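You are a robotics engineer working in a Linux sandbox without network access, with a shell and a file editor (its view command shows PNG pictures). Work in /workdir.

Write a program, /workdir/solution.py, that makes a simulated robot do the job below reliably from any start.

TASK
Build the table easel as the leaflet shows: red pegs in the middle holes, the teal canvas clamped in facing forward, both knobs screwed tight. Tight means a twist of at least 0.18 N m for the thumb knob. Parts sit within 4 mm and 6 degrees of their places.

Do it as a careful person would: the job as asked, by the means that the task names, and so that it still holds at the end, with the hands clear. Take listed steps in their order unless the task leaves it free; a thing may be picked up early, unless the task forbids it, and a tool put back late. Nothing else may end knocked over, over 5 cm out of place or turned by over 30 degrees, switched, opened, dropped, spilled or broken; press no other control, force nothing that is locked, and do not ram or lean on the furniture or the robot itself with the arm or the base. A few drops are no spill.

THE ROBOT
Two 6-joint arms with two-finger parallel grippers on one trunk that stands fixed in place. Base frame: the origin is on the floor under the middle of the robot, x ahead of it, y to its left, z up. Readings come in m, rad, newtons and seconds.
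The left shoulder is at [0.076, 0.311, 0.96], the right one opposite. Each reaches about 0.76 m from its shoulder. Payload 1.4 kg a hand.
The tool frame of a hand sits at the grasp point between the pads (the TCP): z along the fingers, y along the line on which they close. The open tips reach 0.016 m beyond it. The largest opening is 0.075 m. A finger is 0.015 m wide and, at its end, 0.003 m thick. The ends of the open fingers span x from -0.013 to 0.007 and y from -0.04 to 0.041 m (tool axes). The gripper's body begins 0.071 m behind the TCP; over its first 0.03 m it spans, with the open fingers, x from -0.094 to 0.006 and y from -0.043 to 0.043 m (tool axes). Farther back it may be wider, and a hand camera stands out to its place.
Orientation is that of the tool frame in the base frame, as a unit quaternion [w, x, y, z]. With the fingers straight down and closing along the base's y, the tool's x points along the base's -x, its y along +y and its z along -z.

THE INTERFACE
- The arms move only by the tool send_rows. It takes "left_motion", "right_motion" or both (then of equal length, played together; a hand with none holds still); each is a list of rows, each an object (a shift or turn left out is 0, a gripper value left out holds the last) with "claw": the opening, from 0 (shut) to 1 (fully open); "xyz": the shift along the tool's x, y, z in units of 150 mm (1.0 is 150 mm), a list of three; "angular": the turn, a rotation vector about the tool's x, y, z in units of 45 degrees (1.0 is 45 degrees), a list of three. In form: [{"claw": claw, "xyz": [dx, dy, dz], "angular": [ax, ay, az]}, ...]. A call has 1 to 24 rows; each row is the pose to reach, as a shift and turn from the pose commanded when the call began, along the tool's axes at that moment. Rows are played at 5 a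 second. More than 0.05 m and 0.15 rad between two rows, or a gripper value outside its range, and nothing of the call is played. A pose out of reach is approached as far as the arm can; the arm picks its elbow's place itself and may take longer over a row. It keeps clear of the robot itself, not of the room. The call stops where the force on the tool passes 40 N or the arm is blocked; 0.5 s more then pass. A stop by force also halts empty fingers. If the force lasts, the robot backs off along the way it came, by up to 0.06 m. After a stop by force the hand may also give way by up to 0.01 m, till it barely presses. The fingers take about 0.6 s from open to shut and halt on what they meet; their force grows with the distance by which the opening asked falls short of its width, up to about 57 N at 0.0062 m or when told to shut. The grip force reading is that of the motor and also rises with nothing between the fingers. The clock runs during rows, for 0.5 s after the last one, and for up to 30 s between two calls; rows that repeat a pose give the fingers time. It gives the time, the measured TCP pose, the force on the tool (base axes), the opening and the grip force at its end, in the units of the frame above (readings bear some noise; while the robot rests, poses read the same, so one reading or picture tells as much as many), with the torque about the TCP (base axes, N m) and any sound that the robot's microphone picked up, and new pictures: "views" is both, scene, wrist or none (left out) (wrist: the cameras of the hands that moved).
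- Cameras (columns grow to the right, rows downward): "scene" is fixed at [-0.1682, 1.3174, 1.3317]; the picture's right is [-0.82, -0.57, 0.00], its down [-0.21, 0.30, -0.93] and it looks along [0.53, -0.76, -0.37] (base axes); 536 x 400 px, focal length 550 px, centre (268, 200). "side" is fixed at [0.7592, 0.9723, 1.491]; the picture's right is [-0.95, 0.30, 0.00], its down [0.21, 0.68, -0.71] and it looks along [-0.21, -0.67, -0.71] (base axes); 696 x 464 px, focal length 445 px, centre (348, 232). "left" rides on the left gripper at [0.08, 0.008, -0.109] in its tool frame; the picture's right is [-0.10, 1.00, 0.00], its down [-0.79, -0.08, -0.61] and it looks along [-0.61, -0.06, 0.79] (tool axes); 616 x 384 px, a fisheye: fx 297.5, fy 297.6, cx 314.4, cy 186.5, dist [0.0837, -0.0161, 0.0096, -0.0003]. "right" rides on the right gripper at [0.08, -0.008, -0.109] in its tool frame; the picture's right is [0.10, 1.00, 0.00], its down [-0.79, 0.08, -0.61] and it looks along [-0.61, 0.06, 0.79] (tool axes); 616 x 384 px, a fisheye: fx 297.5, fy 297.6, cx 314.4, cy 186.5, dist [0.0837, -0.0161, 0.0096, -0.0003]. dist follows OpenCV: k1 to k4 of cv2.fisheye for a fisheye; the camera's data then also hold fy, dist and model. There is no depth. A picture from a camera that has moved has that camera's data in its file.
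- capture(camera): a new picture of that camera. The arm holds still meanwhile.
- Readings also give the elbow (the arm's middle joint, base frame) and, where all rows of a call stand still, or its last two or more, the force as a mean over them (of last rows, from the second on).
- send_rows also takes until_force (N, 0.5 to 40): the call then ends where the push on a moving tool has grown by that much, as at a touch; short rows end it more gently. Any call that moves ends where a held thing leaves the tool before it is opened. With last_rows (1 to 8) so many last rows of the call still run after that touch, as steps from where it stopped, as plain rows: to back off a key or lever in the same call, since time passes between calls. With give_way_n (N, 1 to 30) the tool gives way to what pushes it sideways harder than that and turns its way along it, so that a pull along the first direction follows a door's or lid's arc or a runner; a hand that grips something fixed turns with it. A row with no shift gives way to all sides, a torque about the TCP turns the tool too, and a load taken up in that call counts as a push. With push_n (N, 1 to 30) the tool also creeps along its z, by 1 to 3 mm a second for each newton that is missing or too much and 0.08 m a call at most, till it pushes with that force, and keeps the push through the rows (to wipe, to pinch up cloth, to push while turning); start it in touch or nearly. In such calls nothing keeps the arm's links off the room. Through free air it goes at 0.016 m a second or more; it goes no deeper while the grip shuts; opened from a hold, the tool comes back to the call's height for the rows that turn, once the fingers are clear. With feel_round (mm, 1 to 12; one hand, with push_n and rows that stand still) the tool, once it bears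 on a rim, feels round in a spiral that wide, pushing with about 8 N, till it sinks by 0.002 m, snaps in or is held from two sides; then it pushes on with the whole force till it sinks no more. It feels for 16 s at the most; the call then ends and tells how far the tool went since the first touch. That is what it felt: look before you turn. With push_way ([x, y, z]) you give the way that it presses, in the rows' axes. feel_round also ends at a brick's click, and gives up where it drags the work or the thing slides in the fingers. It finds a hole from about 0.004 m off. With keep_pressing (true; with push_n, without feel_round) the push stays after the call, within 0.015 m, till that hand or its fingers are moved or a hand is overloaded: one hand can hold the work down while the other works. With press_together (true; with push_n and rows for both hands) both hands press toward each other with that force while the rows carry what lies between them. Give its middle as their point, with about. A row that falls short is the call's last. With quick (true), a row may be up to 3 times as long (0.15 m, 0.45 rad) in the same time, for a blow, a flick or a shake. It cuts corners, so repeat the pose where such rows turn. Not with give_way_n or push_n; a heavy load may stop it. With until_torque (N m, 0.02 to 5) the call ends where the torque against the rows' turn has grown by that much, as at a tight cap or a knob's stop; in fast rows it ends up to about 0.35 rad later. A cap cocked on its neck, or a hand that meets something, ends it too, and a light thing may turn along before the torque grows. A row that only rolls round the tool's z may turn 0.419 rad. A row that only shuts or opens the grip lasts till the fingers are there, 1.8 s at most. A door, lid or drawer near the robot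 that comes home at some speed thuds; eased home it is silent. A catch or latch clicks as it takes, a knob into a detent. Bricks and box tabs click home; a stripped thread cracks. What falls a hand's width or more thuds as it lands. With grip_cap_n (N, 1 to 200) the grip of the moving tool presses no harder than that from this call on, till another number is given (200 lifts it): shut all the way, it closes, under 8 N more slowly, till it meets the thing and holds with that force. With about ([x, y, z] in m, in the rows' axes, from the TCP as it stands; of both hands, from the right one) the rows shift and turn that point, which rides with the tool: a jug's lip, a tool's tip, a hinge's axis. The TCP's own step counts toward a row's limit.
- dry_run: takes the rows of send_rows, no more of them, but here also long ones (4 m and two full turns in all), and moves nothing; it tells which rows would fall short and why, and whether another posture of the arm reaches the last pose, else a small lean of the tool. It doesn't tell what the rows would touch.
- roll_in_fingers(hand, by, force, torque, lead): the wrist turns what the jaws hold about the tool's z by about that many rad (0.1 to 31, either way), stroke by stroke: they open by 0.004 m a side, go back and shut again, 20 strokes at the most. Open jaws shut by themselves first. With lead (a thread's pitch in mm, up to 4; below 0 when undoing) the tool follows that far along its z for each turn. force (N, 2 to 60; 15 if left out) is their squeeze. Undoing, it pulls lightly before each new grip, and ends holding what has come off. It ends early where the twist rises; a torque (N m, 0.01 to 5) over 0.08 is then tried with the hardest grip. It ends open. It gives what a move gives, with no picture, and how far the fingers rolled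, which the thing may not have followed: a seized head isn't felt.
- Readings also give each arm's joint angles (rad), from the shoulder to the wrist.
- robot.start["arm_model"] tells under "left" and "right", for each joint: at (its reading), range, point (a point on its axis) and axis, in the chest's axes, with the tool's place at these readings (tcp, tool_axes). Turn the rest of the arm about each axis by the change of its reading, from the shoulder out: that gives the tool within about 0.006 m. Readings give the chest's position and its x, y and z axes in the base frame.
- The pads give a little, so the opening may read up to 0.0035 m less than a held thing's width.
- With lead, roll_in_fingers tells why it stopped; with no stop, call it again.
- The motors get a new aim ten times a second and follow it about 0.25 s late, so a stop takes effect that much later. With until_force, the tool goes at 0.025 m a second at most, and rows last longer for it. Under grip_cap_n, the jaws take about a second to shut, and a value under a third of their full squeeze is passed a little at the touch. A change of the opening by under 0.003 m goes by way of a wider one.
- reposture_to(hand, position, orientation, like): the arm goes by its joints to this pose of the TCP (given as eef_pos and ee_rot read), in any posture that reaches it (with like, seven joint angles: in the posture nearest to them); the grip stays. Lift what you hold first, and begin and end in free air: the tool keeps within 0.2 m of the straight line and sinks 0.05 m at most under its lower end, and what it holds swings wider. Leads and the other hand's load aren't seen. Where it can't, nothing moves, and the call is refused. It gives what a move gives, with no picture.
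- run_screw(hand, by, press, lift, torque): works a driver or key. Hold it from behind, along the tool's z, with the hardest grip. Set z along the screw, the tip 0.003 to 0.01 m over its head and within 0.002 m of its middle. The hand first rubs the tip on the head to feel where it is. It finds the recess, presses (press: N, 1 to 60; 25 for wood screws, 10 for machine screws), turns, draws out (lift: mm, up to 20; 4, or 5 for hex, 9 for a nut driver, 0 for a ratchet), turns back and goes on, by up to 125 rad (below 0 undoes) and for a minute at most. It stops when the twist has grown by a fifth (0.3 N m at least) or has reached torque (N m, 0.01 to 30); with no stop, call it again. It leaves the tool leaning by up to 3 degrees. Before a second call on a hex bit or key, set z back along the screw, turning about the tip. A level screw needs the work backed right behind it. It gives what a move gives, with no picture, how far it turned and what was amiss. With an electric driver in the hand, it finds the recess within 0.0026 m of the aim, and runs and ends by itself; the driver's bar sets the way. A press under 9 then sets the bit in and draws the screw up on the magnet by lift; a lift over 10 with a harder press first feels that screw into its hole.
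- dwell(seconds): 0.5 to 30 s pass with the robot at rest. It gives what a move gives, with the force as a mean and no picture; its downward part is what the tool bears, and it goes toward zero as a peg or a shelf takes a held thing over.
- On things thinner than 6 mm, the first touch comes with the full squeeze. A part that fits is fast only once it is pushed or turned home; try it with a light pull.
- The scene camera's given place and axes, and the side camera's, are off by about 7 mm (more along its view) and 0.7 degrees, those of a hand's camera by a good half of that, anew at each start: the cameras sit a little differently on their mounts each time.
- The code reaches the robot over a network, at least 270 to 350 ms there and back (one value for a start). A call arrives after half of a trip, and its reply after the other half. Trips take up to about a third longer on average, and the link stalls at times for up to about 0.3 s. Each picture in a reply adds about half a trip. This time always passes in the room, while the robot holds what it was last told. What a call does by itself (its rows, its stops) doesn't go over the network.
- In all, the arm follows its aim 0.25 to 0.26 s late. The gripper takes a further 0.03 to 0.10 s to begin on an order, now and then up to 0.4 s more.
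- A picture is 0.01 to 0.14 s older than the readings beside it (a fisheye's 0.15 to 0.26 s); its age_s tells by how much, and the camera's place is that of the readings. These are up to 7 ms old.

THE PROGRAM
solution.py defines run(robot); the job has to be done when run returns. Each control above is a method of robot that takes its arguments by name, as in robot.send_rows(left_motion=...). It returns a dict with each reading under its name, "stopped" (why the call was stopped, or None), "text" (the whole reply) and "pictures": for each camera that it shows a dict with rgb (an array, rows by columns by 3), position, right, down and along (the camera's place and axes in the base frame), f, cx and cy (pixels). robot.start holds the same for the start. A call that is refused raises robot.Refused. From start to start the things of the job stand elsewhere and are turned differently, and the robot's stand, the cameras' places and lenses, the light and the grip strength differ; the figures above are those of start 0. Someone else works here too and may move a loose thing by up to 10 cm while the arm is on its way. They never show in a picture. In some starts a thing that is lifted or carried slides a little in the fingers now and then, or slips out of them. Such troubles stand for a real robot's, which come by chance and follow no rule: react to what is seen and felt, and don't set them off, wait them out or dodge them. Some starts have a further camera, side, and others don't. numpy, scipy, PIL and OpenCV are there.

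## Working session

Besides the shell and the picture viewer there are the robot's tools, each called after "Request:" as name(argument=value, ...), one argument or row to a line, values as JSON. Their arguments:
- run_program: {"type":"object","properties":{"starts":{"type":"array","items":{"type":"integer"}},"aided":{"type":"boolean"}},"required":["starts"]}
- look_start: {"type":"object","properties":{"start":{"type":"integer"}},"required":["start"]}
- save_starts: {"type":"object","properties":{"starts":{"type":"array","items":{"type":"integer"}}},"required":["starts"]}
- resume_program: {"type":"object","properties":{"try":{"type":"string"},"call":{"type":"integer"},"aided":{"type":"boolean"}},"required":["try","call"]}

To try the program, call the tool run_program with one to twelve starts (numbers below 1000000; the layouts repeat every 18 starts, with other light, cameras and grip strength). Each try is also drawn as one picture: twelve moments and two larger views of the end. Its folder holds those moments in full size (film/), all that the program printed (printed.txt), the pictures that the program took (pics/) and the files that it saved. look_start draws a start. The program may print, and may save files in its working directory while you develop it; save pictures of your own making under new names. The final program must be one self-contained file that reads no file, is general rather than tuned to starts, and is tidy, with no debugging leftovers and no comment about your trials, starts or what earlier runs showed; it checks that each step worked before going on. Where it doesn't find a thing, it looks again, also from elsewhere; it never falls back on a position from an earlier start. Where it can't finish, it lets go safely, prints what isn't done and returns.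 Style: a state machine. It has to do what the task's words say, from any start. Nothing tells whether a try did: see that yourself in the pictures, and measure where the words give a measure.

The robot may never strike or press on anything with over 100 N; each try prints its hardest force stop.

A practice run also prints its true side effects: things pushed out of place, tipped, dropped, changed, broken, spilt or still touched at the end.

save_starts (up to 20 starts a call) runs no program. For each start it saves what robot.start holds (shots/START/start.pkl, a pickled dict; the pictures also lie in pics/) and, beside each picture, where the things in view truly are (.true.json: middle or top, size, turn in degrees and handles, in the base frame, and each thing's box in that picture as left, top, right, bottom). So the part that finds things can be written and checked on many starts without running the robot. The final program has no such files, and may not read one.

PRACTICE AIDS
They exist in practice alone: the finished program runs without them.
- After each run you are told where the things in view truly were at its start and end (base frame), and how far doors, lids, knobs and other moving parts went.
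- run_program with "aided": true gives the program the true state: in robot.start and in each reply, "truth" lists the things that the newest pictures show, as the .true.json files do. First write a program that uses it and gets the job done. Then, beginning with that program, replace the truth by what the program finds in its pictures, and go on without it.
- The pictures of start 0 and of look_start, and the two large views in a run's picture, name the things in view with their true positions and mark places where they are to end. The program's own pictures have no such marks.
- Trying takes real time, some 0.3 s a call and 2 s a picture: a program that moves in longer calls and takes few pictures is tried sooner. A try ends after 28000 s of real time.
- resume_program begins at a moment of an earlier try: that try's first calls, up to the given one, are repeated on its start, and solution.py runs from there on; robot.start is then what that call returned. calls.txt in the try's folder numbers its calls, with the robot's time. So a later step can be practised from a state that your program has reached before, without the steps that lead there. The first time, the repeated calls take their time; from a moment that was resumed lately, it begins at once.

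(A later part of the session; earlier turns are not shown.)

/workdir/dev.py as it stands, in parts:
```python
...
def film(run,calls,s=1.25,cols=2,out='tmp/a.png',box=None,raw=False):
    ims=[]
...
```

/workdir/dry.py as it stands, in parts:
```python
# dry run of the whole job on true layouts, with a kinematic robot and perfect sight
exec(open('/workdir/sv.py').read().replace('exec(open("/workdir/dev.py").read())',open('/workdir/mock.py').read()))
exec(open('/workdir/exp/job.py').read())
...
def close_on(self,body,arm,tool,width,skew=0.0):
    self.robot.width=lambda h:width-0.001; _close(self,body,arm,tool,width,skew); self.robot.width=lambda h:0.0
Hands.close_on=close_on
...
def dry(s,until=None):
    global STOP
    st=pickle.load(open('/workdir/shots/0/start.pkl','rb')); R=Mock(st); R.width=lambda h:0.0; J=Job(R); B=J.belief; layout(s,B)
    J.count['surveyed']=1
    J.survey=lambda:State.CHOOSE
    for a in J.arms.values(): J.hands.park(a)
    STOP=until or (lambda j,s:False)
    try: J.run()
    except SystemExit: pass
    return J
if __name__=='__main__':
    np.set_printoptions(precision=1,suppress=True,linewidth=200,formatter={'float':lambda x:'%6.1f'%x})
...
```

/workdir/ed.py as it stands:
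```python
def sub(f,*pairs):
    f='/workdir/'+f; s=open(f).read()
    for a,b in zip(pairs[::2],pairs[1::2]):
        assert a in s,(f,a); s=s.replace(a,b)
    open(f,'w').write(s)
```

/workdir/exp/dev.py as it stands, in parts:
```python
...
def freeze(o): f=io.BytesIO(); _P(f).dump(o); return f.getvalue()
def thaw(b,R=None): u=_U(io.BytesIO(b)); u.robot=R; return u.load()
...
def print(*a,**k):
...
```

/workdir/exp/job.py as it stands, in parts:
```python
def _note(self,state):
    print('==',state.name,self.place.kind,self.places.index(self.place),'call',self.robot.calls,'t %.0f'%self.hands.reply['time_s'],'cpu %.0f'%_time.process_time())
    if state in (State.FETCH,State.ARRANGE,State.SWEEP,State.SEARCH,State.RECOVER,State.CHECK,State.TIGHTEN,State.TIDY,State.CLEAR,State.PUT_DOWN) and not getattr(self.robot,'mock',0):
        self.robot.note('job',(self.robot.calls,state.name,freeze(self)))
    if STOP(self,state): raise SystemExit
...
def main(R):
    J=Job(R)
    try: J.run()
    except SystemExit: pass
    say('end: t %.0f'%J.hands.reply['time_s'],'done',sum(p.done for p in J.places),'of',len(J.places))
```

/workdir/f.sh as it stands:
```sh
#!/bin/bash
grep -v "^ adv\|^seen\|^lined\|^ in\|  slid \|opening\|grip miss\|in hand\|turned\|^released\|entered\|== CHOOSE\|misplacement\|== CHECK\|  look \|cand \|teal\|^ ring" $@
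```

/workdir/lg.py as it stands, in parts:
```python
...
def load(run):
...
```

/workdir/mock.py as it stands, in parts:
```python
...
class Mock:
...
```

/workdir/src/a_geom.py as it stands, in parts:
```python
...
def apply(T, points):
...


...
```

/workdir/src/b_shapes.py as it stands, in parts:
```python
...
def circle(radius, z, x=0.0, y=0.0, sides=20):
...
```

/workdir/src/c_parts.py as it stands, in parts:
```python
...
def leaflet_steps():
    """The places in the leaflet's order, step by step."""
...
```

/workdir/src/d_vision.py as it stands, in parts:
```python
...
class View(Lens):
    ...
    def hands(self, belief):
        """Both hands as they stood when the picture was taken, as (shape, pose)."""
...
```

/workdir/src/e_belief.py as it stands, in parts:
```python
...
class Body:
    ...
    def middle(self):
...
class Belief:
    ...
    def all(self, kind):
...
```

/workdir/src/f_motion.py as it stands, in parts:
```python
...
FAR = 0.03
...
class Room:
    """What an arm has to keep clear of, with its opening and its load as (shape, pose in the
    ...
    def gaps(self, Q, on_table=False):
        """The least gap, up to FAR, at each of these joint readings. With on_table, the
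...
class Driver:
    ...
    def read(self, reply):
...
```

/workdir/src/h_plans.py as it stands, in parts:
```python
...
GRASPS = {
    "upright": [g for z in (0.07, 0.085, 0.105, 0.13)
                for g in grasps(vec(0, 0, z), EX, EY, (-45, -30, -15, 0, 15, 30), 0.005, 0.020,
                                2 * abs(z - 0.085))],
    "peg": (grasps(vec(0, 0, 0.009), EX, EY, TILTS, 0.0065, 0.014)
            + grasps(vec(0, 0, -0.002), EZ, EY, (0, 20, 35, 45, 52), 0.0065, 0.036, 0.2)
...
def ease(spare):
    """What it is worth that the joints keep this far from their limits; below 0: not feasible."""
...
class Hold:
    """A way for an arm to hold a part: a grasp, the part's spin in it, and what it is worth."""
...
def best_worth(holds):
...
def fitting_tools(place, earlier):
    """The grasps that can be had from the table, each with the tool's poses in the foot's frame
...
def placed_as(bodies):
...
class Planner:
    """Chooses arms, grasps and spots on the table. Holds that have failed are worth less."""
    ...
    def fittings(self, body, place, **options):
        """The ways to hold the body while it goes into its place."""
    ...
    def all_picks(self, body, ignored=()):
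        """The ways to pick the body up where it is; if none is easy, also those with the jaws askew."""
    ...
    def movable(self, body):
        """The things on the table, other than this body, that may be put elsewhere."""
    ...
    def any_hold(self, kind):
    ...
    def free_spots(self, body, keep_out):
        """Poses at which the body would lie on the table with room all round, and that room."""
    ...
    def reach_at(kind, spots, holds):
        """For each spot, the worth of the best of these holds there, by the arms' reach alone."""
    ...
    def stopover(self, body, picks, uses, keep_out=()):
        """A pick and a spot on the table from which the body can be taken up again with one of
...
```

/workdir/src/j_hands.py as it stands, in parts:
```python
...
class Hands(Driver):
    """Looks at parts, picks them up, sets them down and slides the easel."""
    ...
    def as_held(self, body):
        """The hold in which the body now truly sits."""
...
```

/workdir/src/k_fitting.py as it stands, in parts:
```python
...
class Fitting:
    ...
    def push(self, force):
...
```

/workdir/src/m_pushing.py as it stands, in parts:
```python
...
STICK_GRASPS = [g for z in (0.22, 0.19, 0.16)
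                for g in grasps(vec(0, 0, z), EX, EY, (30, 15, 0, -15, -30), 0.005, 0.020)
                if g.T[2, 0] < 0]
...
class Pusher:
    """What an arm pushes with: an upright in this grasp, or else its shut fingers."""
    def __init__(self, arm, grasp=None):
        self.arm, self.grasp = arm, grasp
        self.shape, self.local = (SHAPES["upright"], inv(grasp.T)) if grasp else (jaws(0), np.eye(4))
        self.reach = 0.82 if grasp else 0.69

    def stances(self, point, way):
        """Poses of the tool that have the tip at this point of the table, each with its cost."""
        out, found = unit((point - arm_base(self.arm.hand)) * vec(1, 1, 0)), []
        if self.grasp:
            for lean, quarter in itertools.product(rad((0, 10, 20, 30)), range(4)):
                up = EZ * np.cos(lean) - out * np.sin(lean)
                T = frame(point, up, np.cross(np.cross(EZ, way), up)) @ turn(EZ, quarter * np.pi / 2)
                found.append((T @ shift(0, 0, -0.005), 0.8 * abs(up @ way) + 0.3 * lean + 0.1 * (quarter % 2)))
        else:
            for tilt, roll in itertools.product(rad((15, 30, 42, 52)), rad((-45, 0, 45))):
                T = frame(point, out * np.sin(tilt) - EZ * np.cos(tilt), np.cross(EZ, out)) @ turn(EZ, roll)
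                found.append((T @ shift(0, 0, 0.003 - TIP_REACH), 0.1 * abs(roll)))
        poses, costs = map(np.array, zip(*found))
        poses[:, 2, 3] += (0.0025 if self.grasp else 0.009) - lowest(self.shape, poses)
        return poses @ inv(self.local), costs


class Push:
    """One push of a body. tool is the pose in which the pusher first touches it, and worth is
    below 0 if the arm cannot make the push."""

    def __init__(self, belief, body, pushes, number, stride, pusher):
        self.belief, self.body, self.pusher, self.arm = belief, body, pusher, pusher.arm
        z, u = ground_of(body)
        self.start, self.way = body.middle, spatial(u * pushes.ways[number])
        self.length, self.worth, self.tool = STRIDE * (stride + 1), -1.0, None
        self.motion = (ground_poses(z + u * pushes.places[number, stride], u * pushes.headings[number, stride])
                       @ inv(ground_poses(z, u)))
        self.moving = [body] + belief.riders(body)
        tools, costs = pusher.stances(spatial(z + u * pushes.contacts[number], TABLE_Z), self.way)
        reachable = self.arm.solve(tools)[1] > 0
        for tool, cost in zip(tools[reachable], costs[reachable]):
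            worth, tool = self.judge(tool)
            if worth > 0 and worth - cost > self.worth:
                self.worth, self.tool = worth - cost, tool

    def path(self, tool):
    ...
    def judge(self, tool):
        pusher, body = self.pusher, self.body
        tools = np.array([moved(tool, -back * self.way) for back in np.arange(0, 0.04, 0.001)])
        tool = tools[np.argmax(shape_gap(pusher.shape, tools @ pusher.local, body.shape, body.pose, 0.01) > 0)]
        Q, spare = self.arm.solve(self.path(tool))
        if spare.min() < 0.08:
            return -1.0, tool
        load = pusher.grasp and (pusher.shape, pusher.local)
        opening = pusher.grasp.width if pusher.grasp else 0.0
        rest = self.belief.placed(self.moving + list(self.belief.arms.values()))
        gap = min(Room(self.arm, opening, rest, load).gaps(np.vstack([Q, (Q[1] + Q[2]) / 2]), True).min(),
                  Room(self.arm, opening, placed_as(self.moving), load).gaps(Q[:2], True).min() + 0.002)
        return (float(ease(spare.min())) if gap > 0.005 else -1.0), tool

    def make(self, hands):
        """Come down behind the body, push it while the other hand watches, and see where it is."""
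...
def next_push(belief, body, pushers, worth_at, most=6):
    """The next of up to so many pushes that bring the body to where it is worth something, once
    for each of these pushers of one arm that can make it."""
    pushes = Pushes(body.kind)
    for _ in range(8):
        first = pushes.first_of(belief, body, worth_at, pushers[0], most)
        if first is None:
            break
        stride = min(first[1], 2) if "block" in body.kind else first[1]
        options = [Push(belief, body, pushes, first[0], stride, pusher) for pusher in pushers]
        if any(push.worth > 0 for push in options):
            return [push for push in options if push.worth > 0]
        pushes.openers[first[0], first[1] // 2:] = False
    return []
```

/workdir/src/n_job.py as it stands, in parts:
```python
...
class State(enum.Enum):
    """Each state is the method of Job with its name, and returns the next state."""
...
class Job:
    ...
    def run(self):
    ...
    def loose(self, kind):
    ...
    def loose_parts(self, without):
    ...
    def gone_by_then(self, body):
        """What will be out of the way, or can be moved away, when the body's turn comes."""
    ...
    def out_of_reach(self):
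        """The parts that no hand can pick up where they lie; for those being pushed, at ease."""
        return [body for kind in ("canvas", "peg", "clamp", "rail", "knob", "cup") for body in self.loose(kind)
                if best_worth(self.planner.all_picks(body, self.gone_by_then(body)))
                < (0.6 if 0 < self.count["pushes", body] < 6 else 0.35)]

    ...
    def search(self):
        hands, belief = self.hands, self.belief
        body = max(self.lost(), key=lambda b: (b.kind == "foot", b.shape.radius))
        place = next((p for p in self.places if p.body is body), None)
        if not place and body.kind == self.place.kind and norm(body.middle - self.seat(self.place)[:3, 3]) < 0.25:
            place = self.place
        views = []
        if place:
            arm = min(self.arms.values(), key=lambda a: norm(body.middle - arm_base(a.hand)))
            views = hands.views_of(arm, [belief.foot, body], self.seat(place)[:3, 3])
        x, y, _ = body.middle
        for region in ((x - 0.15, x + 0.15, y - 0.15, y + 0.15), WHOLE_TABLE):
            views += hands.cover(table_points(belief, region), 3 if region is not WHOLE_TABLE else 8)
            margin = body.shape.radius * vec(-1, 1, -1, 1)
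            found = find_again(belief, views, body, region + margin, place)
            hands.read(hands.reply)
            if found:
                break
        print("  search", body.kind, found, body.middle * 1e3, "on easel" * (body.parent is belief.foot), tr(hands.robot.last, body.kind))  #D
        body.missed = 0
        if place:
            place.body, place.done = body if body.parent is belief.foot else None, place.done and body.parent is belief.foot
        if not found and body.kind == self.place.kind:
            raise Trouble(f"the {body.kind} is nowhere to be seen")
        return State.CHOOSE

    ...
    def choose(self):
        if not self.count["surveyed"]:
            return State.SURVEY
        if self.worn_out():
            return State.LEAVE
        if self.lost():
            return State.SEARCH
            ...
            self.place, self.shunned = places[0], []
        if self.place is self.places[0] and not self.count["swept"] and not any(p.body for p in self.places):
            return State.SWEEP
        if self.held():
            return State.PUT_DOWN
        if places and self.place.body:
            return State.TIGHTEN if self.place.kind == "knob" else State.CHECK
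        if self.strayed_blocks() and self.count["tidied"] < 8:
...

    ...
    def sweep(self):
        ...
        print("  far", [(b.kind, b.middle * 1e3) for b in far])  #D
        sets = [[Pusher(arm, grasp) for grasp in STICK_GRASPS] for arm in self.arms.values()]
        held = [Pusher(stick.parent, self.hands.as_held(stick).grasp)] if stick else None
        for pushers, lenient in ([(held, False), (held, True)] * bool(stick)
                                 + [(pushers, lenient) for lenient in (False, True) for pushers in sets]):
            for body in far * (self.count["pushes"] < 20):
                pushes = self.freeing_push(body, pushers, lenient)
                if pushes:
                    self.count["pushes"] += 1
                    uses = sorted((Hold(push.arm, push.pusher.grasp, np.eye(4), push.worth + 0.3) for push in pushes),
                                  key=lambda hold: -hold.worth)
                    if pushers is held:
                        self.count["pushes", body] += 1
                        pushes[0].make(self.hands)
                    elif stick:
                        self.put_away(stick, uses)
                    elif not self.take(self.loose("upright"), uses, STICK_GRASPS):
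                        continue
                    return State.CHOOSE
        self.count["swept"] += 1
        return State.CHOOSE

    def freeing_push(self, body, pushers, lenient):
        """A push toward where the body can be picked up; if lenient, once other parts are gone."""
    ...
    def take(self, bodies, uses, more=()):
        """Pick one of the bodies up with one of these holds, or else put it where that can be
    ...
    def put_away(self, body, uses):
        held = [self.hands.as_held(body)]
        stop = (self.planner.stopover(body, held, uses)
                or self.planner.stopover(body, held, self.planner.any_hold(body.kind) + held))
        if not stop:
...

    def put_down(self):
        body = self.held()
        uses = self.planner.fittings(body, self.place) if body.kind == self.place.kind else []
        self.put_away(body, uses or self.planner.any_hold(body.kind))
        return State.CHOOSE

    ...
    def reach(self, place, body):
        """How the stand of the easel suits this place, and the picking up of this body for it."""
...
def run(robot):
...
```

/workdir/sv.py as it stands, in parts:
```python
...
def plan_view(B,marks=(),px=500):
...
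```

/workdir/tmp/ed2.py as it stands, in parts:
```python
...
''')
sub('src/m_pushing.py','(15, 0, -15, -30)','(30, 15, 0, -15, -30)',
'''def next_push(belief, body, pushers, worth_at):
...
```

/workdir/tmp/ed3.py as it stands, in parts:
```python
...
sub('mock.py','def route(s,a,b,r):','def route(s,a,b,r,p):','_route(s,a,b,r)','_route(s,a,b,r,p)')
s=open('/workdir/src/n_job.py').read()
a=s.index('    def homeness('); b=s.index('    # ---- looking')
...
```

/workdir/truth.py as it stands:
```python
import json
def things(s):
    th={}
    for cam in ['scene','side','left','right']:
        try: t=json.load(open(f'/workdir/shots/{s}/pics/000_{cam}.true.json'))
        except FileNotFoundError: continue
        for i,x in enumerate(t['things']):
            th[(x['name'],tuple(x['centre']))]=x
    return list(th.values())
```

```bash
cd /workdir; export OMP_NUM_THREADS=1 OPENBLAS_NUM_THREADS=1; cat >> dev.py <<'E'
def jobs(run): return [r for name,kw,r in load(run) if name=='note' and kw['what']=='job']
def job_at(run,call,state=None):
    it=[j for j in jobs(run) if j[0]==call and state in (None,j[1])][-1]; return thaw(it[2])
E
cat > t19.py <<'E'
exec(open("/workdir/sv.py").read())
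J=job_at('020_start97',92,'SWEEP'); B=J.belief; P=J.planner
peg=max(B.all('peg'),key=lambda b:b.middle[0]); print([(h.arm.hand,round(h.worth,2),round(h.gap*1e3,1),round(np.degrees(h.skew))) for h in P.all_picks(peg,J.gone_by_then(peg))[:5]])
for arm in J.arms.values():
    pushes=J.freeing_push(peg,[Pusher(arm,g) for g in STICK_GRASPS],False)
    print(arm.hand,[(STICK_GRASPS.index(p.pusher.grasp),round(p.worth,2)) for p in pushes])
uses=sorted((Hold(push.arm, push.pusher.grasp, np.eye(4), push.worth + 0.3) for push in pushes),key=lambda hold: -hold.worth)
for b in B.all('upright'):
    picks=P.all_picks(b)+P.picks(b,b.pose,choices=STICK_GRASPS); print(b.middle*1e3,len(picks),[(h.arm.hand,round(h.worth,2)) for h in picks[:3]])
    spots,room=P.free_spots(b,()); w1=P.reach_at('upright',spots,picks); w2=P.reach_at('upright',spots,uses); print(len(spots),(w1>0).sum(),(w2>0).sum(),(np.minimum(w1,w2)>0).sum())
im=plan_view(B,[(peg,'p')]); 
for T,w in zip(spots,w2):
    p=apply(T,b.shape.middle); cv2.circle(im,(int((0.95-p[1])*500),int((0.98-p[0])*500)),1,(0,0,255) if w>0 else (0,0,0),-1)
cv2.imwrite('tmp/b.png',im)
film('020_start92',[61,85,104,110],s=1.0)
E
python3 t19.py
```

```text
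Traceback (most recent call last):
  File "/workdir/t19.py", line 2, in <module>
    J=job_at('020_start97',92,'SWEEP'); B=J.belief; P=J.planner
  File "<string>", line 86, in job_at
IndexError: list index out of range
```

View /workdir/tmp/b.png

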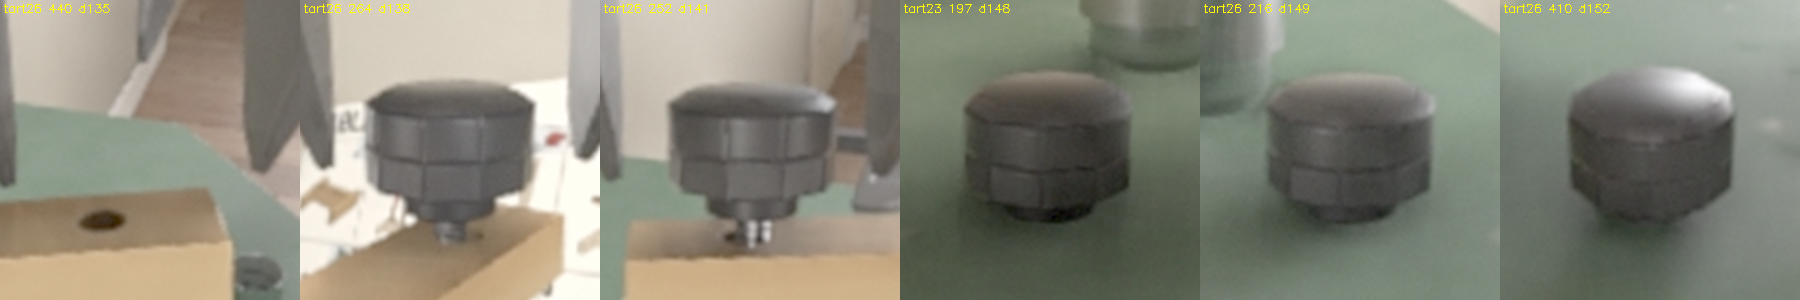

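View /workdir/tmp/a.png

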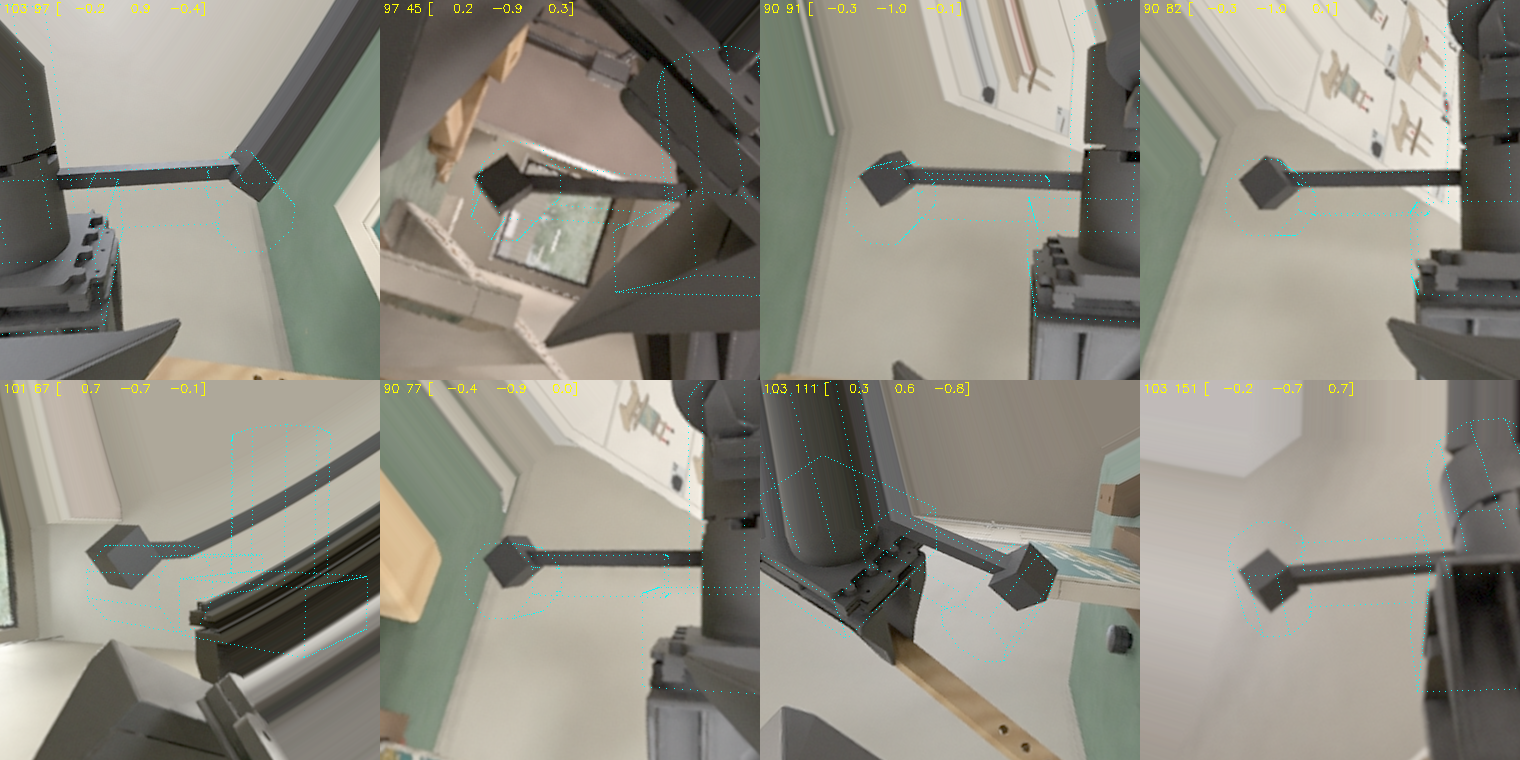

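```bash
cd /workdir; export OMP_NUM_THREADS=1 OPENBLAS_NUM_THREADS=1; sed -i "s/getattr(self.robot,'mock',0)/type(self.robot).__name__=='Mock'/g" exp/job.py; cat >> dev.py <<'E'
def job_from(B):
    J=Job.__new__(Job); J.hands=Hands.__new__(Hands); J.belief=J.hands.belief=B; J.planner=J.hands.planner=Planner(B); J.arms=J.hands.arms=B.arms
    J.steps=leaflet_steps(); J.places=sum(J.steps,[]); J.place=J.places[0]; J.count=collections.Counter(); J.shunned=[]; J.keep_out=[]; J.obstacle=None; return J
E
sed -i "s/^J=job_at('020_start97',92,'SWEEP')/J=job_from(thaw([i for i in looks('020_start97') if i[0]<=92][-1][3]))/" t19.py; python3 t19.py
```

```text
[('right', np.float64(0.68), np.float64(4.9), 0)]
left []
   plan peg 1 [2 2] to 681 -202 2 worth 0.34
right [(1, np.float64(0.74)), (2, np.float64(1.0)), (3, np.float64(1.0)), (4, np.float64(0.91)), (7, np.float64(0.99)), (8, np.float64(1.0)), (9, np.float64(0.99)), (12, np.float64(0.98)), (13, np.float64(1.0)), (14, np.float64(1.0))]
[ 499.7  404.8  747.2] 21 [('left', np.float64(1.0)), ('left', np.float64(1.0)), ('left', np.float64(0.99))]
1030 912 1 0
[ 534.9  468.5  747.3] 15 [('left', np.float64(0.99)), ('left', np.float64(0.99)), ('left', np.float64(0.98))]
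1089 959 0 0
```

View /workdir/tmp/b.png

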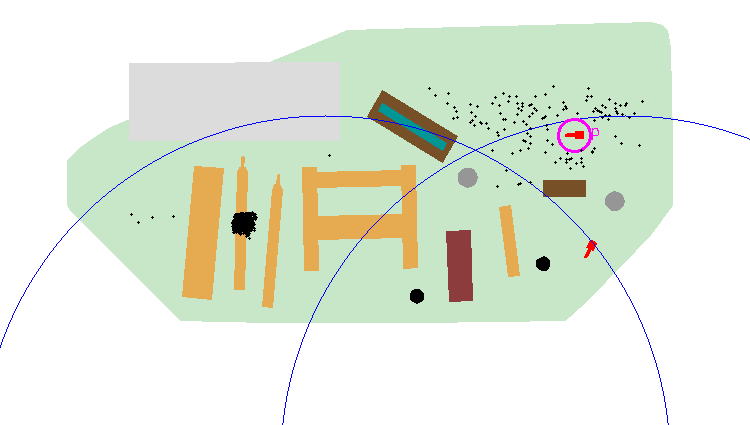

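View /workdir/tmp/a.png

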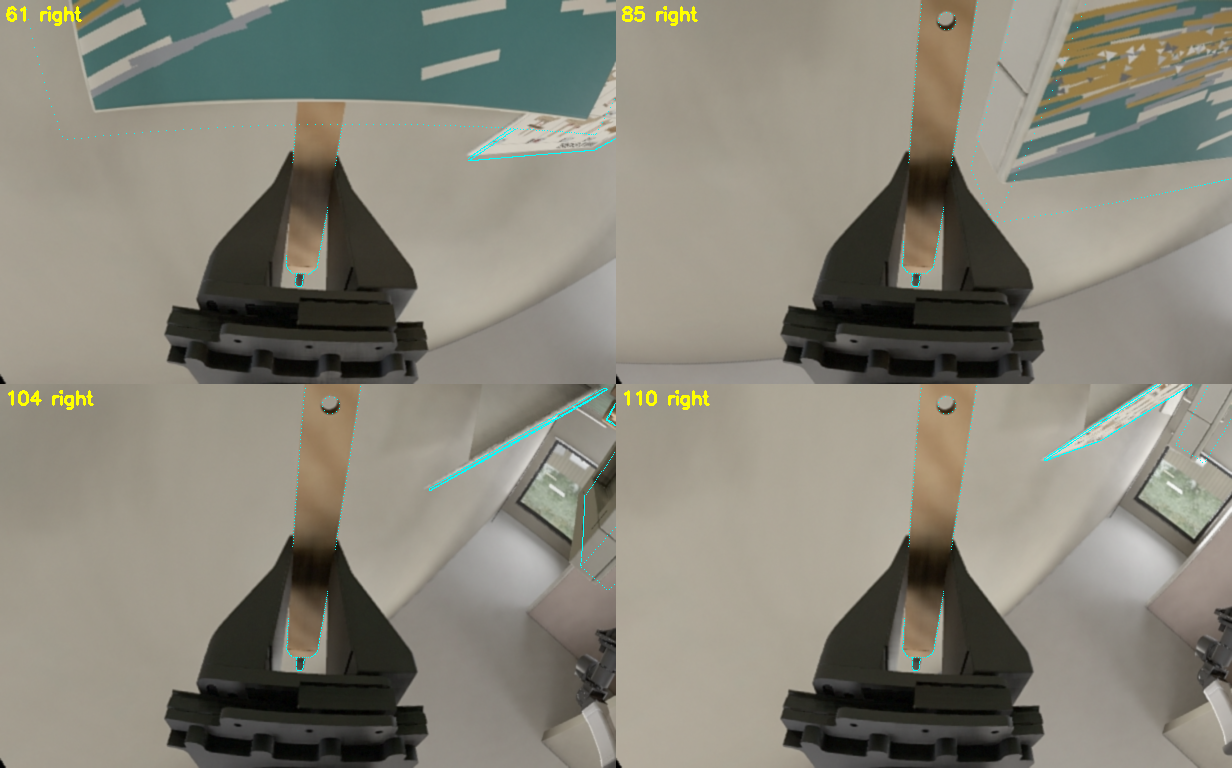

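```bash
cd /workdir; export OMP_NUM_THREADS=1 OPENBLAS_NUM_THREADS=1; PYTHONPATH=. python3 - <<'E'
from ed import sub
sub('src/m_pushing.py','''        gap = min(Room(self.arm, opening, rest, load).gaps(np.vstack([Q, (Q[1] + Q[2]) / 2]), True).min(),
                  Room(self.arm, opening, placed_as(self.moving), load).gaps(Q[:2], True).min() + 0.002)
        return (float(ease(spare.min())) if gap > 0.005 else -1.0), tool
''','''        Q = np.vstack([Q, np.linspace(Q[1], Q[2], 5)[1:-1]])
        hand_gap = Room(self.arm, opening, rest).gaps(Q, True).min()
        if hand_gap < (0.012 if load else 0.006):
            return -1.0, tool
        gap = min(Room(self.arm, opening, rest, load).gaps(Q, True).min(),
                  Room(self.arm, opening, placed_as(self.moving), load).gaps(Q[:2], True).min() + 0.002)
        return (float(ease(spare.min())) - 20 * (FAR - hand_gap) if gap > 0.005 else -1.0), tool
''','self.reach = 0.82 if grasp else 0.69','self.reach = 0.82 if grasp else 0.705',
'(0.0025 if self.grasp else 0.009)','(0.0025 if self.grasp else 0.005)',
'''            if worth > 0 and worth - cost > self.worth:
                self.worth, self.tool = worth - cost, tool
''','''            if worth > 0 and (self.tool is None or worth - cost > self.worth):
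                self.worth, self.tool = worth - cost, tool
''','''    """One push of a body. tool is the pose in which the pusher first touches it, and worth is
    below 0 if the arm cannot make the push."""''','''    """One push of a body. tool is the pose in which the pusher first touches it, or None if the
    arm cannot make the push."""''',
'''        if any(push.worth > 0 for push in options):
            return [push for push in options if push.worth > 0]
''','''        options = [push for push in options if push.tool is not None]
        if options:
            return options
''')
sub('src/n_job.py','''        if self.place is self.places[0] and not self.count["swept"] and not any(p.body for p in self.places):
            return State.SWEEP
        if self.held():
            return State.PUT_DOWN
        if places and self.place.body:
''','''        unswept = places and not self.place.body and not self.count["swept", self.place]
        if self.held() and not (unswept and self.held().kind == "upright"):
            return State.PUT_DOWN
        if unswept:
            return State.SWEEP
        if places and self.place.body:
''',
'''        return [body for kind in ("canvas", "peg", "clamp", "rail", "knob", "cup") for body in self.loose(kind)
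                if best_worth(''','''        kinds = ("canvas", "peg", "ledge", "clamp", "rail", "knob", "cup") if self.loose("upright") else [self.place.kind]
        return [body for kind in kinds for body in self.loose(kind)
                if best_worth(''',
'''        body.missed = 0
        if place:''','''        body.missed = self.count["swept", self.place] = 0
        if place:''',
'''        sets = [[Pusher(arm, grasp) for grasp in STICK_GRASPS] for arm in self.arms.values()]
        held = [Pusher(stick.parent, self.hands.as_held(stick).grasp)] if stick else None
        for pushers, lenient in ([(held, False), (held, True)] * bool(stick)
                                 + [(pushers, lenient) for lenient in (False, True) for pushers in sets]):
            for body in far * (self.count["pushes"] < 20):
                pushes = self.freeing_push(body, pushers, lenient)
                if pushes:
                    self.count["pushes"] += 1
                    uses = sorted((Hold(push.arm, push.pusher.grasp, np.eye(4), push.worth + 0.3) for push in pushes),
                                  key=lambda hold: -hold.worth)
                    if pushers is held:
                        self.count["pushes", body] += 1
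                        pushes[0].make(self.hands)
                    elif stick:
                        self.put_away(stick, uses)
                    elif not self.take(self.loose("upright"), uses, STICK_GRASPS):
                        continue
                    return State.CHOOSE
        self.count["swept"] += 1
        return State.CHOOSE
''','''        held = [[Pusher(stick.parent, self.hands.as_held(stick).grasp)]] if stick else []
        sticks = [[Pusher(arm, grasp) for grasp in STICK_GRASPS] for arm in self.arms.values() if self.loose("upright")]
        fingers = [[Pusher(arm)] for arm in self.arms.values()]
        for sets, lenient in itertools.product((held, sticks, fingers), (False, True)):
            for pushers, body in itertools.product(sets, [body for body in far if self.count["pushes", body] < 12]):
                pushes = self.freeing_push(body, pushers, lenient)
                uses = sorted((Hold(push.arm, push.pusher.grasp, np.eye(4), max(push.worth, 0) + 0.4) for push in pushes),
                              key=lambda hold: -hold.worth)
                if not pushes:
                    continue
                if sets is held or sets is fingers and not stick:
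                    pushes[0].make(self.hands)
                elif stick:
                    self.put_away(stick, uses * (sets is sticks))
                elif not self.take(self.loose("upright"), uses, STICK_GRASPS):
                    continue
                self.count["pushes", body] += 1
                return State.CHOOSE
        self.count["swept", self.place] += 1
        return State.CHOOSE
''','(0.6 if 0 < self.count["pushes", body] < 6 else 0.35)','(0.6 if 0 < self.count["pushes", body] < 8 else 0.35)',
'''        stop = (self.planner.stopover(body, held, uses)
''','''        stop = (uses and self.planner.stopover(body, held, uses)
''','''        uses = self.planner.fittings(body, self.place) if body.kind == self.place.kind else []
        self.put_away(body, uses or self.planner.any_hold(body.kind))
''','''        self.put_away(body, self.planner.fittings(body, self.place) if body.kind == self.place.kind else [])
''')
sub('exp/job.py',"'of',len(J.places))","'of',len(J.places),'cpu %.0f'%_time.process_time(),'rss %.0f'%(__import__('resource').getrusage(0).ru_maxrss/1e3))")
E
(python3 dry.py 9 3 4 > tmp/dA.out 2>&1 &); timeout 570 python3 dry.py 14 10 5; cat tmp/dA.out
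```

```text
14 cpu 124 robot 1034 push 2 slide 2 clear 0 take 15 troubles 0 Not done: canvas block back in its place
10 cpu 209 robot 769 push 0 slide 3 clear 0 take 11 troubles 10 Not done: knob, cup, cup
5 cpu 125 robot 1007 push 0 slide 3 clear 0 take 15 troubles 1 The easel is built.
9 cpu 170 robot 1130 push 2 slide 2 clear 0 take 16 troubles 0 The easel is built.
```

```bash
cd /workdir; ./f.sh tmp/dry14.txt | cut -c1-150 | grep -v "route\|== SW\|far" | grep -A28 "FETCH canvas"; echo; ./f.sh tmp/dry10.txt | cut -c1-150 | grep -v "route" | grep -A32 "FETCH knob 8" | head -60; grep -B3 -A12 Trouble tmp/dry5.txt | ./f.sh | cut -c1-150; cat tmp/dA.out
```

```text
== FETCH canvas 5 call 154 t 462 cpu 63
  fetch canvas 0.79 False
  take canvas 0.72 right 14 skew -16 
== FIT canvas 5 call 160 t 479 cpu 64
== TIDY clamp 6 call 170 t 508 cpu 68
   plan canvas block 1 [1 5] to 768 98 -119 worth 0.30
   plan canvas block 1 [2 5] to 778 86 -124 worth 0.09
   plan canvas block 2 [1 0] to 770 100 -119 worth 0.29
   plan canvas block 2 [6 0] to 775 105 -119 worth 0.30
   plan canvas block 2 [2 0] to 771 97 -120 worth 0.26
   plan canvas block 2 [3 0] to 774 91 -119 worth 0.23
   plan canvas block 2 [4 0] to 776 86 -117 worth 0.12
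== TIDY clamp 6 call 170 t 508 cpu 69
   plan canvas block 1 [1 5] to 768 98 -119 worth 0.30
   plan canvas block 1 [2 5] to 778 86 -124 worth 0.09
   plan canvas block 2 [1 0] to 774 96 -115 worth 0.32
   plan canvas block 2 [6 0] to 775 105 -119 worth 0.30
   plan canvas block 2 [2 0] to 771 97 -120 worth 0.26
   plan canvas block 2 [3 0] to 774 91 -119 worth 0.23
   plan canvas block 2 [4 0] to 776 86 -117 worth 0.12
== TIDY clamp 6 call 170 t 508 cpu 69
   plan canvas block 1 [1 5] to 768 98 -119 worth 0.30
   plan canvas block 1 [2 5] to 778 86 -124 worth 0.09
   plan canvas block 2 [1 0] to 770 100 -119 worth 0.29
   plan canvas block 2 [6 0] to 775 105 -119 worth 0.30
   plan canvas block 2 [2 0] to 771 97 -120 worth 0.26
   plan canvas block 2 [3 0] to 774 91 -119 worth 0.23
   plan canvas block 2 [4 0] to 776 86 -117 worth 0.12
== TIDY clamp 6 call 170 t 508 cpu 70

== FETCH knob 8 call 233 t 654 cpu 210
  fetch knob 0.99 False
  take knob 1.38 right 9 skew 0 
== FIT knob 8 call 239 t 673 cpu 212
== TIGHTEN knob 8 call 251 t 711 cpu 215
  stroke left [  18.0  180.0   15.0]
== SWEEP knob 9 call 269 t 763 cpu 216
  far [('knob', array([ 694.0,   31.0,  750.0]))]
== FETCH knob 9 call 269 t 763 cpu 216
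  fetch knob 0.95 False
Trouble while trying to pick up the next part: no hand can bring the knob to its place
   at unblock:294 < fetch:273
== RECOVER knob 9 call 269 t 763 cpu 217
== FETCH knob 9 call 269 t 763 cpu 217
  fetch knob 0.95 False
== ARRANGE knob 9 call 269 t 763 cpu 218
   way 1 [ 438.9  154.4] 70 0 []
   way 3 [ 438.9  139.4] 90 0 []
   way 4 [ 408.9  109.4] 90 0 []
   way 5 [ 438.9   94.4] 110 0 []
   way 9 [ 423.9  274.4] 100 0 []
   way 11 [ 453.9  304.4] 100 0 []
   way 13 [ 498.9  304.4] 90 0 []
   way 12 [ 498.9  304.4] 110 0 []
   way 11 [ 453.9  304.4] 120 0 []
   way 13 [ 423.9  334.4] 100 0 []
   way 16 [ 438.9  274.4] -70 0 []
   way 15 [ 543.9  319.4] 100 0 []
== FETCH knob 9 call 269 t 763 cpu 244
  fetch knob 0.95 True
Trouble while trying to pick up the next part: no hand can bring the knob to its place
   at unblock:294 < fetch:273
== RECOVER knob 9 call 269 t 763 cpu 244
== FETCH clamp 6 call 158 t 459 cpu 392
  fetch clamp 0.93 False
Trouble while trying to pick up the next part: no hand can bring the clamp to its place
   at unblock:294 < fetch:273
== RECOVER clamp 6 call 158 t 459 cpu 394
== FETCH clamp 6 call 158 t 459 cpu 394
  fetch clamp 0.93 False
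== ARRANGE clamp 6 call 158 t 459 cpu 394
   way 15 [ 407.0  188.0] 92 2 []
  slide left 30 6 of 15
9 cpu 170 robot 1130 push 2 slide 2 clear 0 take 16 troubles 0 The easel is built.
```

```bash
cd /workdir; export OMP_NUM_THREADS=1 OPENBLAS_NUM_THREADS=1; cat tmp/dA.out; ./f.sh tmp/dry3.txt | cut -c1-150 | grep -v "== SW\|far" | tail -40; ./f.sh tmp/dry10.txt | grep "take canvas"; ./f.sh tmp/dry5.txt | cut -c1-150 | grep -v "route" | grep -A32 "FETCH clamp" | head -30
```

```text
9 cpu 170 robot 1130 push 2 slide 2 clear 0 take 16 troubles 0 The easel is built.
   way 9 [ 454.6  320.7] 51 0 []
   way 9 [ 484.6  350.7] 51 0 []
   way 7 [ 469.6  395.7] -9 0 []
   way 9 [ 454.6  380.7] 51 0 []
   way 3 [ 439.6  305.7] -9 0 []
   way 6 [ 454.6  320.7] 21 0 []
   way 7 [ 484.6  380.7] 31 0 []
== FETCH canvas 5 call 113 t 327 cpu 398
  fetch canvas 0.76 True
== ARRANGE canvas 5 call 113 t 327 cpu 400
   way 1 [ 454.6  305.7] -29 0 []
   way 7 [ 454.6  275.7] 31 0 []
   way 4 [ 454.6  350.7] -19 0 []
   way 3 [ 469.6  275.7] -9 0 []
   way 5 [ 454.6  260.7] 11 0 []
   way 9 [ 454.6  320.7] 51 0 []
   way 9 [ 484.6  350.7] 51 0 []
   way 7 [ 469.6  395.7] -9 0 []
   way 9 [ 454.6  380.7] 51 0 []
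   way 3 [ 439.6  305.7] -9 0 []
   way 6 [ 454.6  320.7] 21 0 []
   way 7 [ 484.6  380.7] 31 0 []
== FETCH canvas 5 call 113 t 327 cpu 435
  fetch canvas 0.76 True
== ARRANGE canvas 5 call 113 t 327 cpu 437
   way 1 [ 454.6  305.7] -29 0 []
   way 7 [ 454.6  275.7] 31 0 []
   way 4 [ 454.6  350.7] -19 0 []
   way 3 [ 469.6  275.7] -9 0 []
   way 5 [ 454.6  260.7] 11 0 []
   way 9 [ 454.6  320.7] 51 0 []
   way 9 [ 484.6  350.7] 51 0 []
   way 7 [ 469.6  395.7] -9 0 []
   way 9 [ 454.6  380.7] 51 0 []
   way 3 [ 439.6  305.7] -9 0 []
   way 6 [ 454.6  320.7] 21 0 []
   way 7 [ 484.6  380.7] 31 0 []
== FETCH canvas 5 call 113 t 327 cpu 470
  fetch canvas 0.76 True
== ARRANGE canvas 5 call 113 t 327 cpu 472
  take canvas 0.62 left 32 skew 16 
== FETCH clamp 6 call 158 t 459 cpu 392
  fetch clamp 0.93 False
Trouble while trying to pick up the next part: no hand can bring the clamp to its place
   at unblock:294 < fetch:273
== RECOVER clamp 6 call 158 t 459 cpu 394
== FETCH clamp 6 call 158 t 459 cpu 394
  fetch clamp 0.93 False
== ARRANGE clamp 6 call 158 t 459 cpu 394
   way 15 [ 407.0  188.0] 92 2 []
  slide left 30 6 of 15
  easel at [  -2.0   -0.4    0.0    0.0    0.0    0.4]
  slide left 20 10 of 10
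  easel at [   0.2    0.4    0.0    0.0    0.0    0.0]
== FETCH clamp 6 call 190 t 535 cpu 417
  fetch clamp 0.93 True
  take clamp 1.23 right 33 skew 0 
== FIT clamp 6 call 197 t 557 cpu 419
== SWEEP rail 7 call 215 t 612 cpu 424
  far []
== FETCH rail 7 call 215 t 612 cpu 424
  fetch rail 0.97 False
  take rail 1.25 right 20 skew 0 
== FIT rail 7 call 221 t 632 cpu 426
== SWEEP knob 8 call 231 t 660 cpu 428
  far []
== FETCH knob 8 call 231 t 660 cpu 428
  fetch knob 0.98 False
  take knob 1.37 right 9 skew 0 
== FIT knob 8 call 237 t 677 cpu 430
== TIGHTEN knob 8 call 249 t 715 cpu 432
```

```bash
cd /workdir; export OMP_NUM_THREADS=1 OPENBLAS_NUM_THREADS=1; pkill -f dry.py; ./f.sh tmp/dry3.txt | cut -c1-150 | grep -v "== SW\|far\|route" | head -50
cat >> dry.py <<'E'
E
PYTHONPATH=. python3 - <<'E'
from ed import sub
sub('dry.py','''    STOP=until or (lambda j,s:False)
''','''    def STOP(j,st):
        if st in (State.FETCH,State.TIDY) and not j.count['saved',j.place,st]:
            j.count['saved',j.place,st]=1; r=j.robot; j.robot=j.hands.robot=None
            open('/workdir/tmp/job%d_%s%d.pkl'%(s,st.name[0],j.places.index(j.place)),'wb').write(freeze((j,r.T,r.open))); j.robot=j.hands.robot=r
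        return until(j,st) if until else j.count['troubles',j.place]>4 or j.count['steps',j.place]>45
''','''if __name__''','''def back(name):
    global STOP
    st=pickle.load(open('/workdir/shots/0/start.pkl','rb')); R=Mock(st); R.width=lambda h:0.0
    J,R.T,R.open=thaw(open('/workdir/tmp/job%s.pkl'%name,'rb').read()); J.robot=J.hands.robot=R; return J
def go_on(J,until,state=None):
    global STOP
    STOP=until; J.survey=lambda:state or State.CHOOSE
    try: J.run()
    except SystemExit: pass
np.set_printoptions(precision=1,suppress=True,linewidth=200,formatter={'float':lambda x:'%6.1f'%x})
def hs(H,n=6): return [(h.arm.hand[0],next((i for G in GRASPS.values() for i,g in enumerate(G) if g is h.grasp),-1),round(float(h.worth),2),round(float(h.gap)*1e3,1),round(np.degrees(h.skew))) for h in H[:n]]
if __name__''','J.survey=lambda:State.CHOOSE\n    for','Job.survey=lambda s:State.CHOOSE\n    for','''J.survey=lambda:state or State.CHOOSE''','''Job.survey=lambda s:state or State.CHOOSE''',
'self.robot.width=lambda h:width-0.001; _close','self.robot.width=lambda h:width-0.001; _close')
E
cat > t18.py <<'E'
exec(open('/workdir/dry.py').read().split("if __name__")[0])
s,k=int(sys.argv[1]),int(sys.argv[2])
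J=dry(s,lambda j,st:st is State.FETCH and j.places.index(j.place)==k)
E
python3 t18.py 3 5 > /dev/null & python3 t18.py 10 5 > /dev/null; wait; ls tmp/job*
```

```text
== SURVEY upright 0 call 2 t 7 cpu 172
== FETCH upright 0 call 2 t 7 cpu 173
  fetch upright 0.99 False
  take upright 1.29 left 17 skew 0 
== FIT upright 0 call 7 t 21 cpu 174
== FETCH upright 1 call 17 t 51 cpu 177
  fetch upright 0.99 False
  take upright 1.24 left 31 skew 0 
== FIT upright 1 call 24 t 72 cpu 177
== FETCH peg 2 call 35 t 104 cpu 180
  fetch peg 0.84 False
  take peg 1.09 left 34 skew 0 
== FIT peg 2 call 42 t 125 cpu 182
== FETCH peg 3 call 53 t 156 cpu 183
  fetch peg 0.84 False
  take peg 1.08 left 34 skew 0 
== FIT peg 3 call 60 t 178 cpu 185
== FETCH ledge 4 call 70 t 208 cpu 187
  fetch ledge -1.00 False
== ARRANGE ledge 4 call 70 t 208 cpu 187
   way 7 [ 451.0  307.0] -29 2 []
  slide left 32 7 of 7
  easel at [   3.8    0.6    0.0    0.0    0.0   -0.2]
== FETCH ledge 4 call 86 t 245 cpu 203
  fetch ledge 0.86 True
  take ledge 1.20 left 51 skew 0 
== FIT ledge 4 call 91 t 260 cpu 204
== FETCH canvas 5 call 113 t 327 cpu 206
  fetch canvas 0.76 False
== ARRANGE canvas 5 call 113 t 327 cpu 206
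   way 1 [ 454.6  305.7] -29 0 []
   way 7 [ 454.6  275.7] 31 0 []
   way 4 [ 454.6  350.7] -19 0 []
   way 3 [ 469.6  275.7] -9 0 []
   way 5 [ 454.6  260.7] 11 0 []
   way 9 [ 454.6  320.7] 51 0 []
   way 9 [ 484.6  350.7] 51 0 []
   way 7 [ 469.6  395.7] -9 0 []
   way 9 [ 454.6  380.7] 51 0 []
   way 3 [ 439.6  305.7] -9 0 []
   way 6 [ 454.6  320.7] 21 0 []
   way 7 [ 484.6  380.7] 31 0 []
== FETCH canvas 5 call 113 t 327 cpu 235
  fetch canvas 0.76 True
== ARRANGE canvas 5 call 113 t 327 cpu 236
   way 1 [ 454.6  305.7] -29 0 []
   way 7 [ 454.6  275.7] 31 0 []
   way 4 [ 454.6  350.7] -19 0 []
   way 3 [ 469.6  275.7] -9 0 []
   way 5 [ 454.6  260.7] 11 0 []
tmp/job10_F0.pkl
tmp/job10_F1.pkl
tmp/job10_F2.pkl
tmp/job10_F3.pkl
tmp/job10_F4.pkl
tmp/job10_F5.pkl
tmp/job3_F0.pkl
tmp/job3_F1.pkl
tmp/job3_F2.pkl
tmp/job3_F3.pkl
tmp/job3_F4.pkl
tmp/job3_F5.pkl
```

```bash
cd /workdir; export OMP_NUM_THREADS=1 OPENBLAS_NUM_THREADS=1; cat > t19.py <<'E'
exec(open('/workdir/dry.py').read().split("if __name__")[0])
ims=[]
for n in ('3_F5','10_F5'):
    J=back(n); B=J.belief; P=J.planner; c=B.all('canvas')[0]
    print(n,'picks',hs(P.all_picks(c),12)); print('lenient',hs(P.all_picks(c,J.loose_parts(c)),12)); print('no easel',hs(P.all_picks(c,P.movable(c)),20)); print('uses',hs(P.fittings(c,J.place),12))
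    r=J.reach(J.place,c); print({a.hand:(t>0.3).sum() for a,t in r.tables.items()}, [GRASPS['canvas'].index(t[0]) for t in fitting_tools(J.place,J.places[:5])])
    ims.append(plan_view(B))
cv2.imwrite('tmp/a.png',np.hstack(ims))
E
python3 t19.py
```

```text
3_F5 picks [('r', 14, 0.87, 7.3, -8), ('r', 18, 0.72, 7.6, -16), ('r', 22, 0.68, 7.3, -16), ('r', 18, 0.47, 7.0, -24), ('r', 22, 0.47, 6.9, -24)]
lenient [('r', 14, 0.87, 7.3, -8), ('r', 18, 0.72, 7.6, -16), ('r', 22, 0.68, 7.3, -16), ('r', 18, 0.47, 7.0, -24), ('r', 22, 0.47, 6.9, -24)]
no easel [('r', 14, 0.87, 7.3, -8), ('r', 18, 0.72, 7.6, -16), ('r', 22, 0.68, 7.3, -16), ('r', 18, 0.47, 7.0, -24), ('r', 22, 0.47, 6.9, -24), ('l', 13, 0.1, 7.4, 24)]
uses [('l', 17, 0.76, 3.4, 0), ('l', 21, 0.76, 3.4, 0), ('l', 29, 0.76, 3.4, 0), ('l', 13, 0.75, 3.4, 0), ('l', 9, 0.73, 3.4, 0), ('l', 25, 0.72, 2.6, 0)]
{'left': np.int64(309), 'right': np.int64(341)} [12, 13, 14, 15, 16, 17, 18, 19, 20, 21, 22, 23, 24, 25, 26, 27, 28, 29, 30, 31, 32, 35, 36, 39, 40, 43]
10_F5 picks [('r', 14, 0.86, 7.0, 0), ('r', 18, 0.8, 7.2, -8), ('r', 18, 0.76, 7.6, -16), ('r', 22, 0.76, 7.3, -16), ('l', 21, 0.76, 7.6, 16), ('l', 25, 0.73, 7.4, 16), ('r', 22, 0.69, 7.2, -8), ('l', 29, 0.68, 6.5, 16), ('r', 18, 0.48, 7.0, -24), ('r', 22, 0.48, 6.9, -24), ('l', 21, 0.47, 6.9, 24), ('l', 25, 0.47, 6.8, 24)]
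lenient [('r', 14, 0.86, 7.0, 0), ('r', 18, 0.8, 7.2, -8), ('r', 18, 0.76, 7.6, -16), ('r', 22, 0.76, 7.3, -16), ('l', 21, 0.76, 7.6, 16), ('l', 25, 0.73, 7.4, 16), ('r', 22, 0.69, 7.2, -8), ('l', 29, 0.68, 6.5, 16), ('r', 18, 0.48, 7.0, -24), ('r', 22, 0.48, 6.9, -24), ('l', 21, 0.47, 6.9, 24), ('l', 25, 0.47, 6.8, 24)]
no easel [('r', 14, 0.86, 7.0, 0), ('l', 17, 0.83, 7.0, 8), ('l', 16, 0.81, 7.3, 8), ('l', 20, 0.81, 7.3, 8), ('r', 18, 0.8, 7.2, -8), ('l', 13, 0.78, 7.1, 8), ('l', 24, 0.78, 7.2, 8), ('l', 21, 0.76, 7.0, 8), ('r', 18, 0.76, 7.6, -16), ('r', 22, 0.76, 7.3, -16), ('l', 17, 0.76, 7.6, 16), ('l', 21, 0.76, 7.6, 16), ('l', 25, 0.73, 7.4, 16), ('l', 13, 0.72, 7.9, 16), ('l', 12, 0.7, 7.1, 8), ('r', 22, 0.69, 7.2, -8), ('l', 29, 0.68, 6.5, 16), ('l', 28, 0.67, 7.2, 8), ('r', 18, 0.48, 7.0, -24), ('r', 22, 0.48, 6.9, -24)]
uses [('r', 5, 0.8, 3.5, 0), ('r', 13, 0.8, 3.4, 0), ('r', 9, 0.8, 3.4, 0), ('r', 1, 0.79, 3.5, 0), ('r', 21, 0.79, 3.4, 0), ('r', 17, 0.79, 3.4, 0), ('r', 29, 0.78, 3.4, 0), ('r', 25, 0.74, 2.6, 0), ('l', 36, 0.73, 4.0, 0), ('l', 39, 0.71, 4.0, 0), ('l', 40, 0.68, 3.1, 0), ('l', 43, 0.68, 2.9, 0)]
{'left': np.int64(427), 'right': np.int64(362)} [12, 13, 14, 15, 16, 17, 18, 19, 20, 21, 22, 23, 24, 25, 26, 27, 28, 29, 30, 31, 32, 35, 36, 39, 40, 43]
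```

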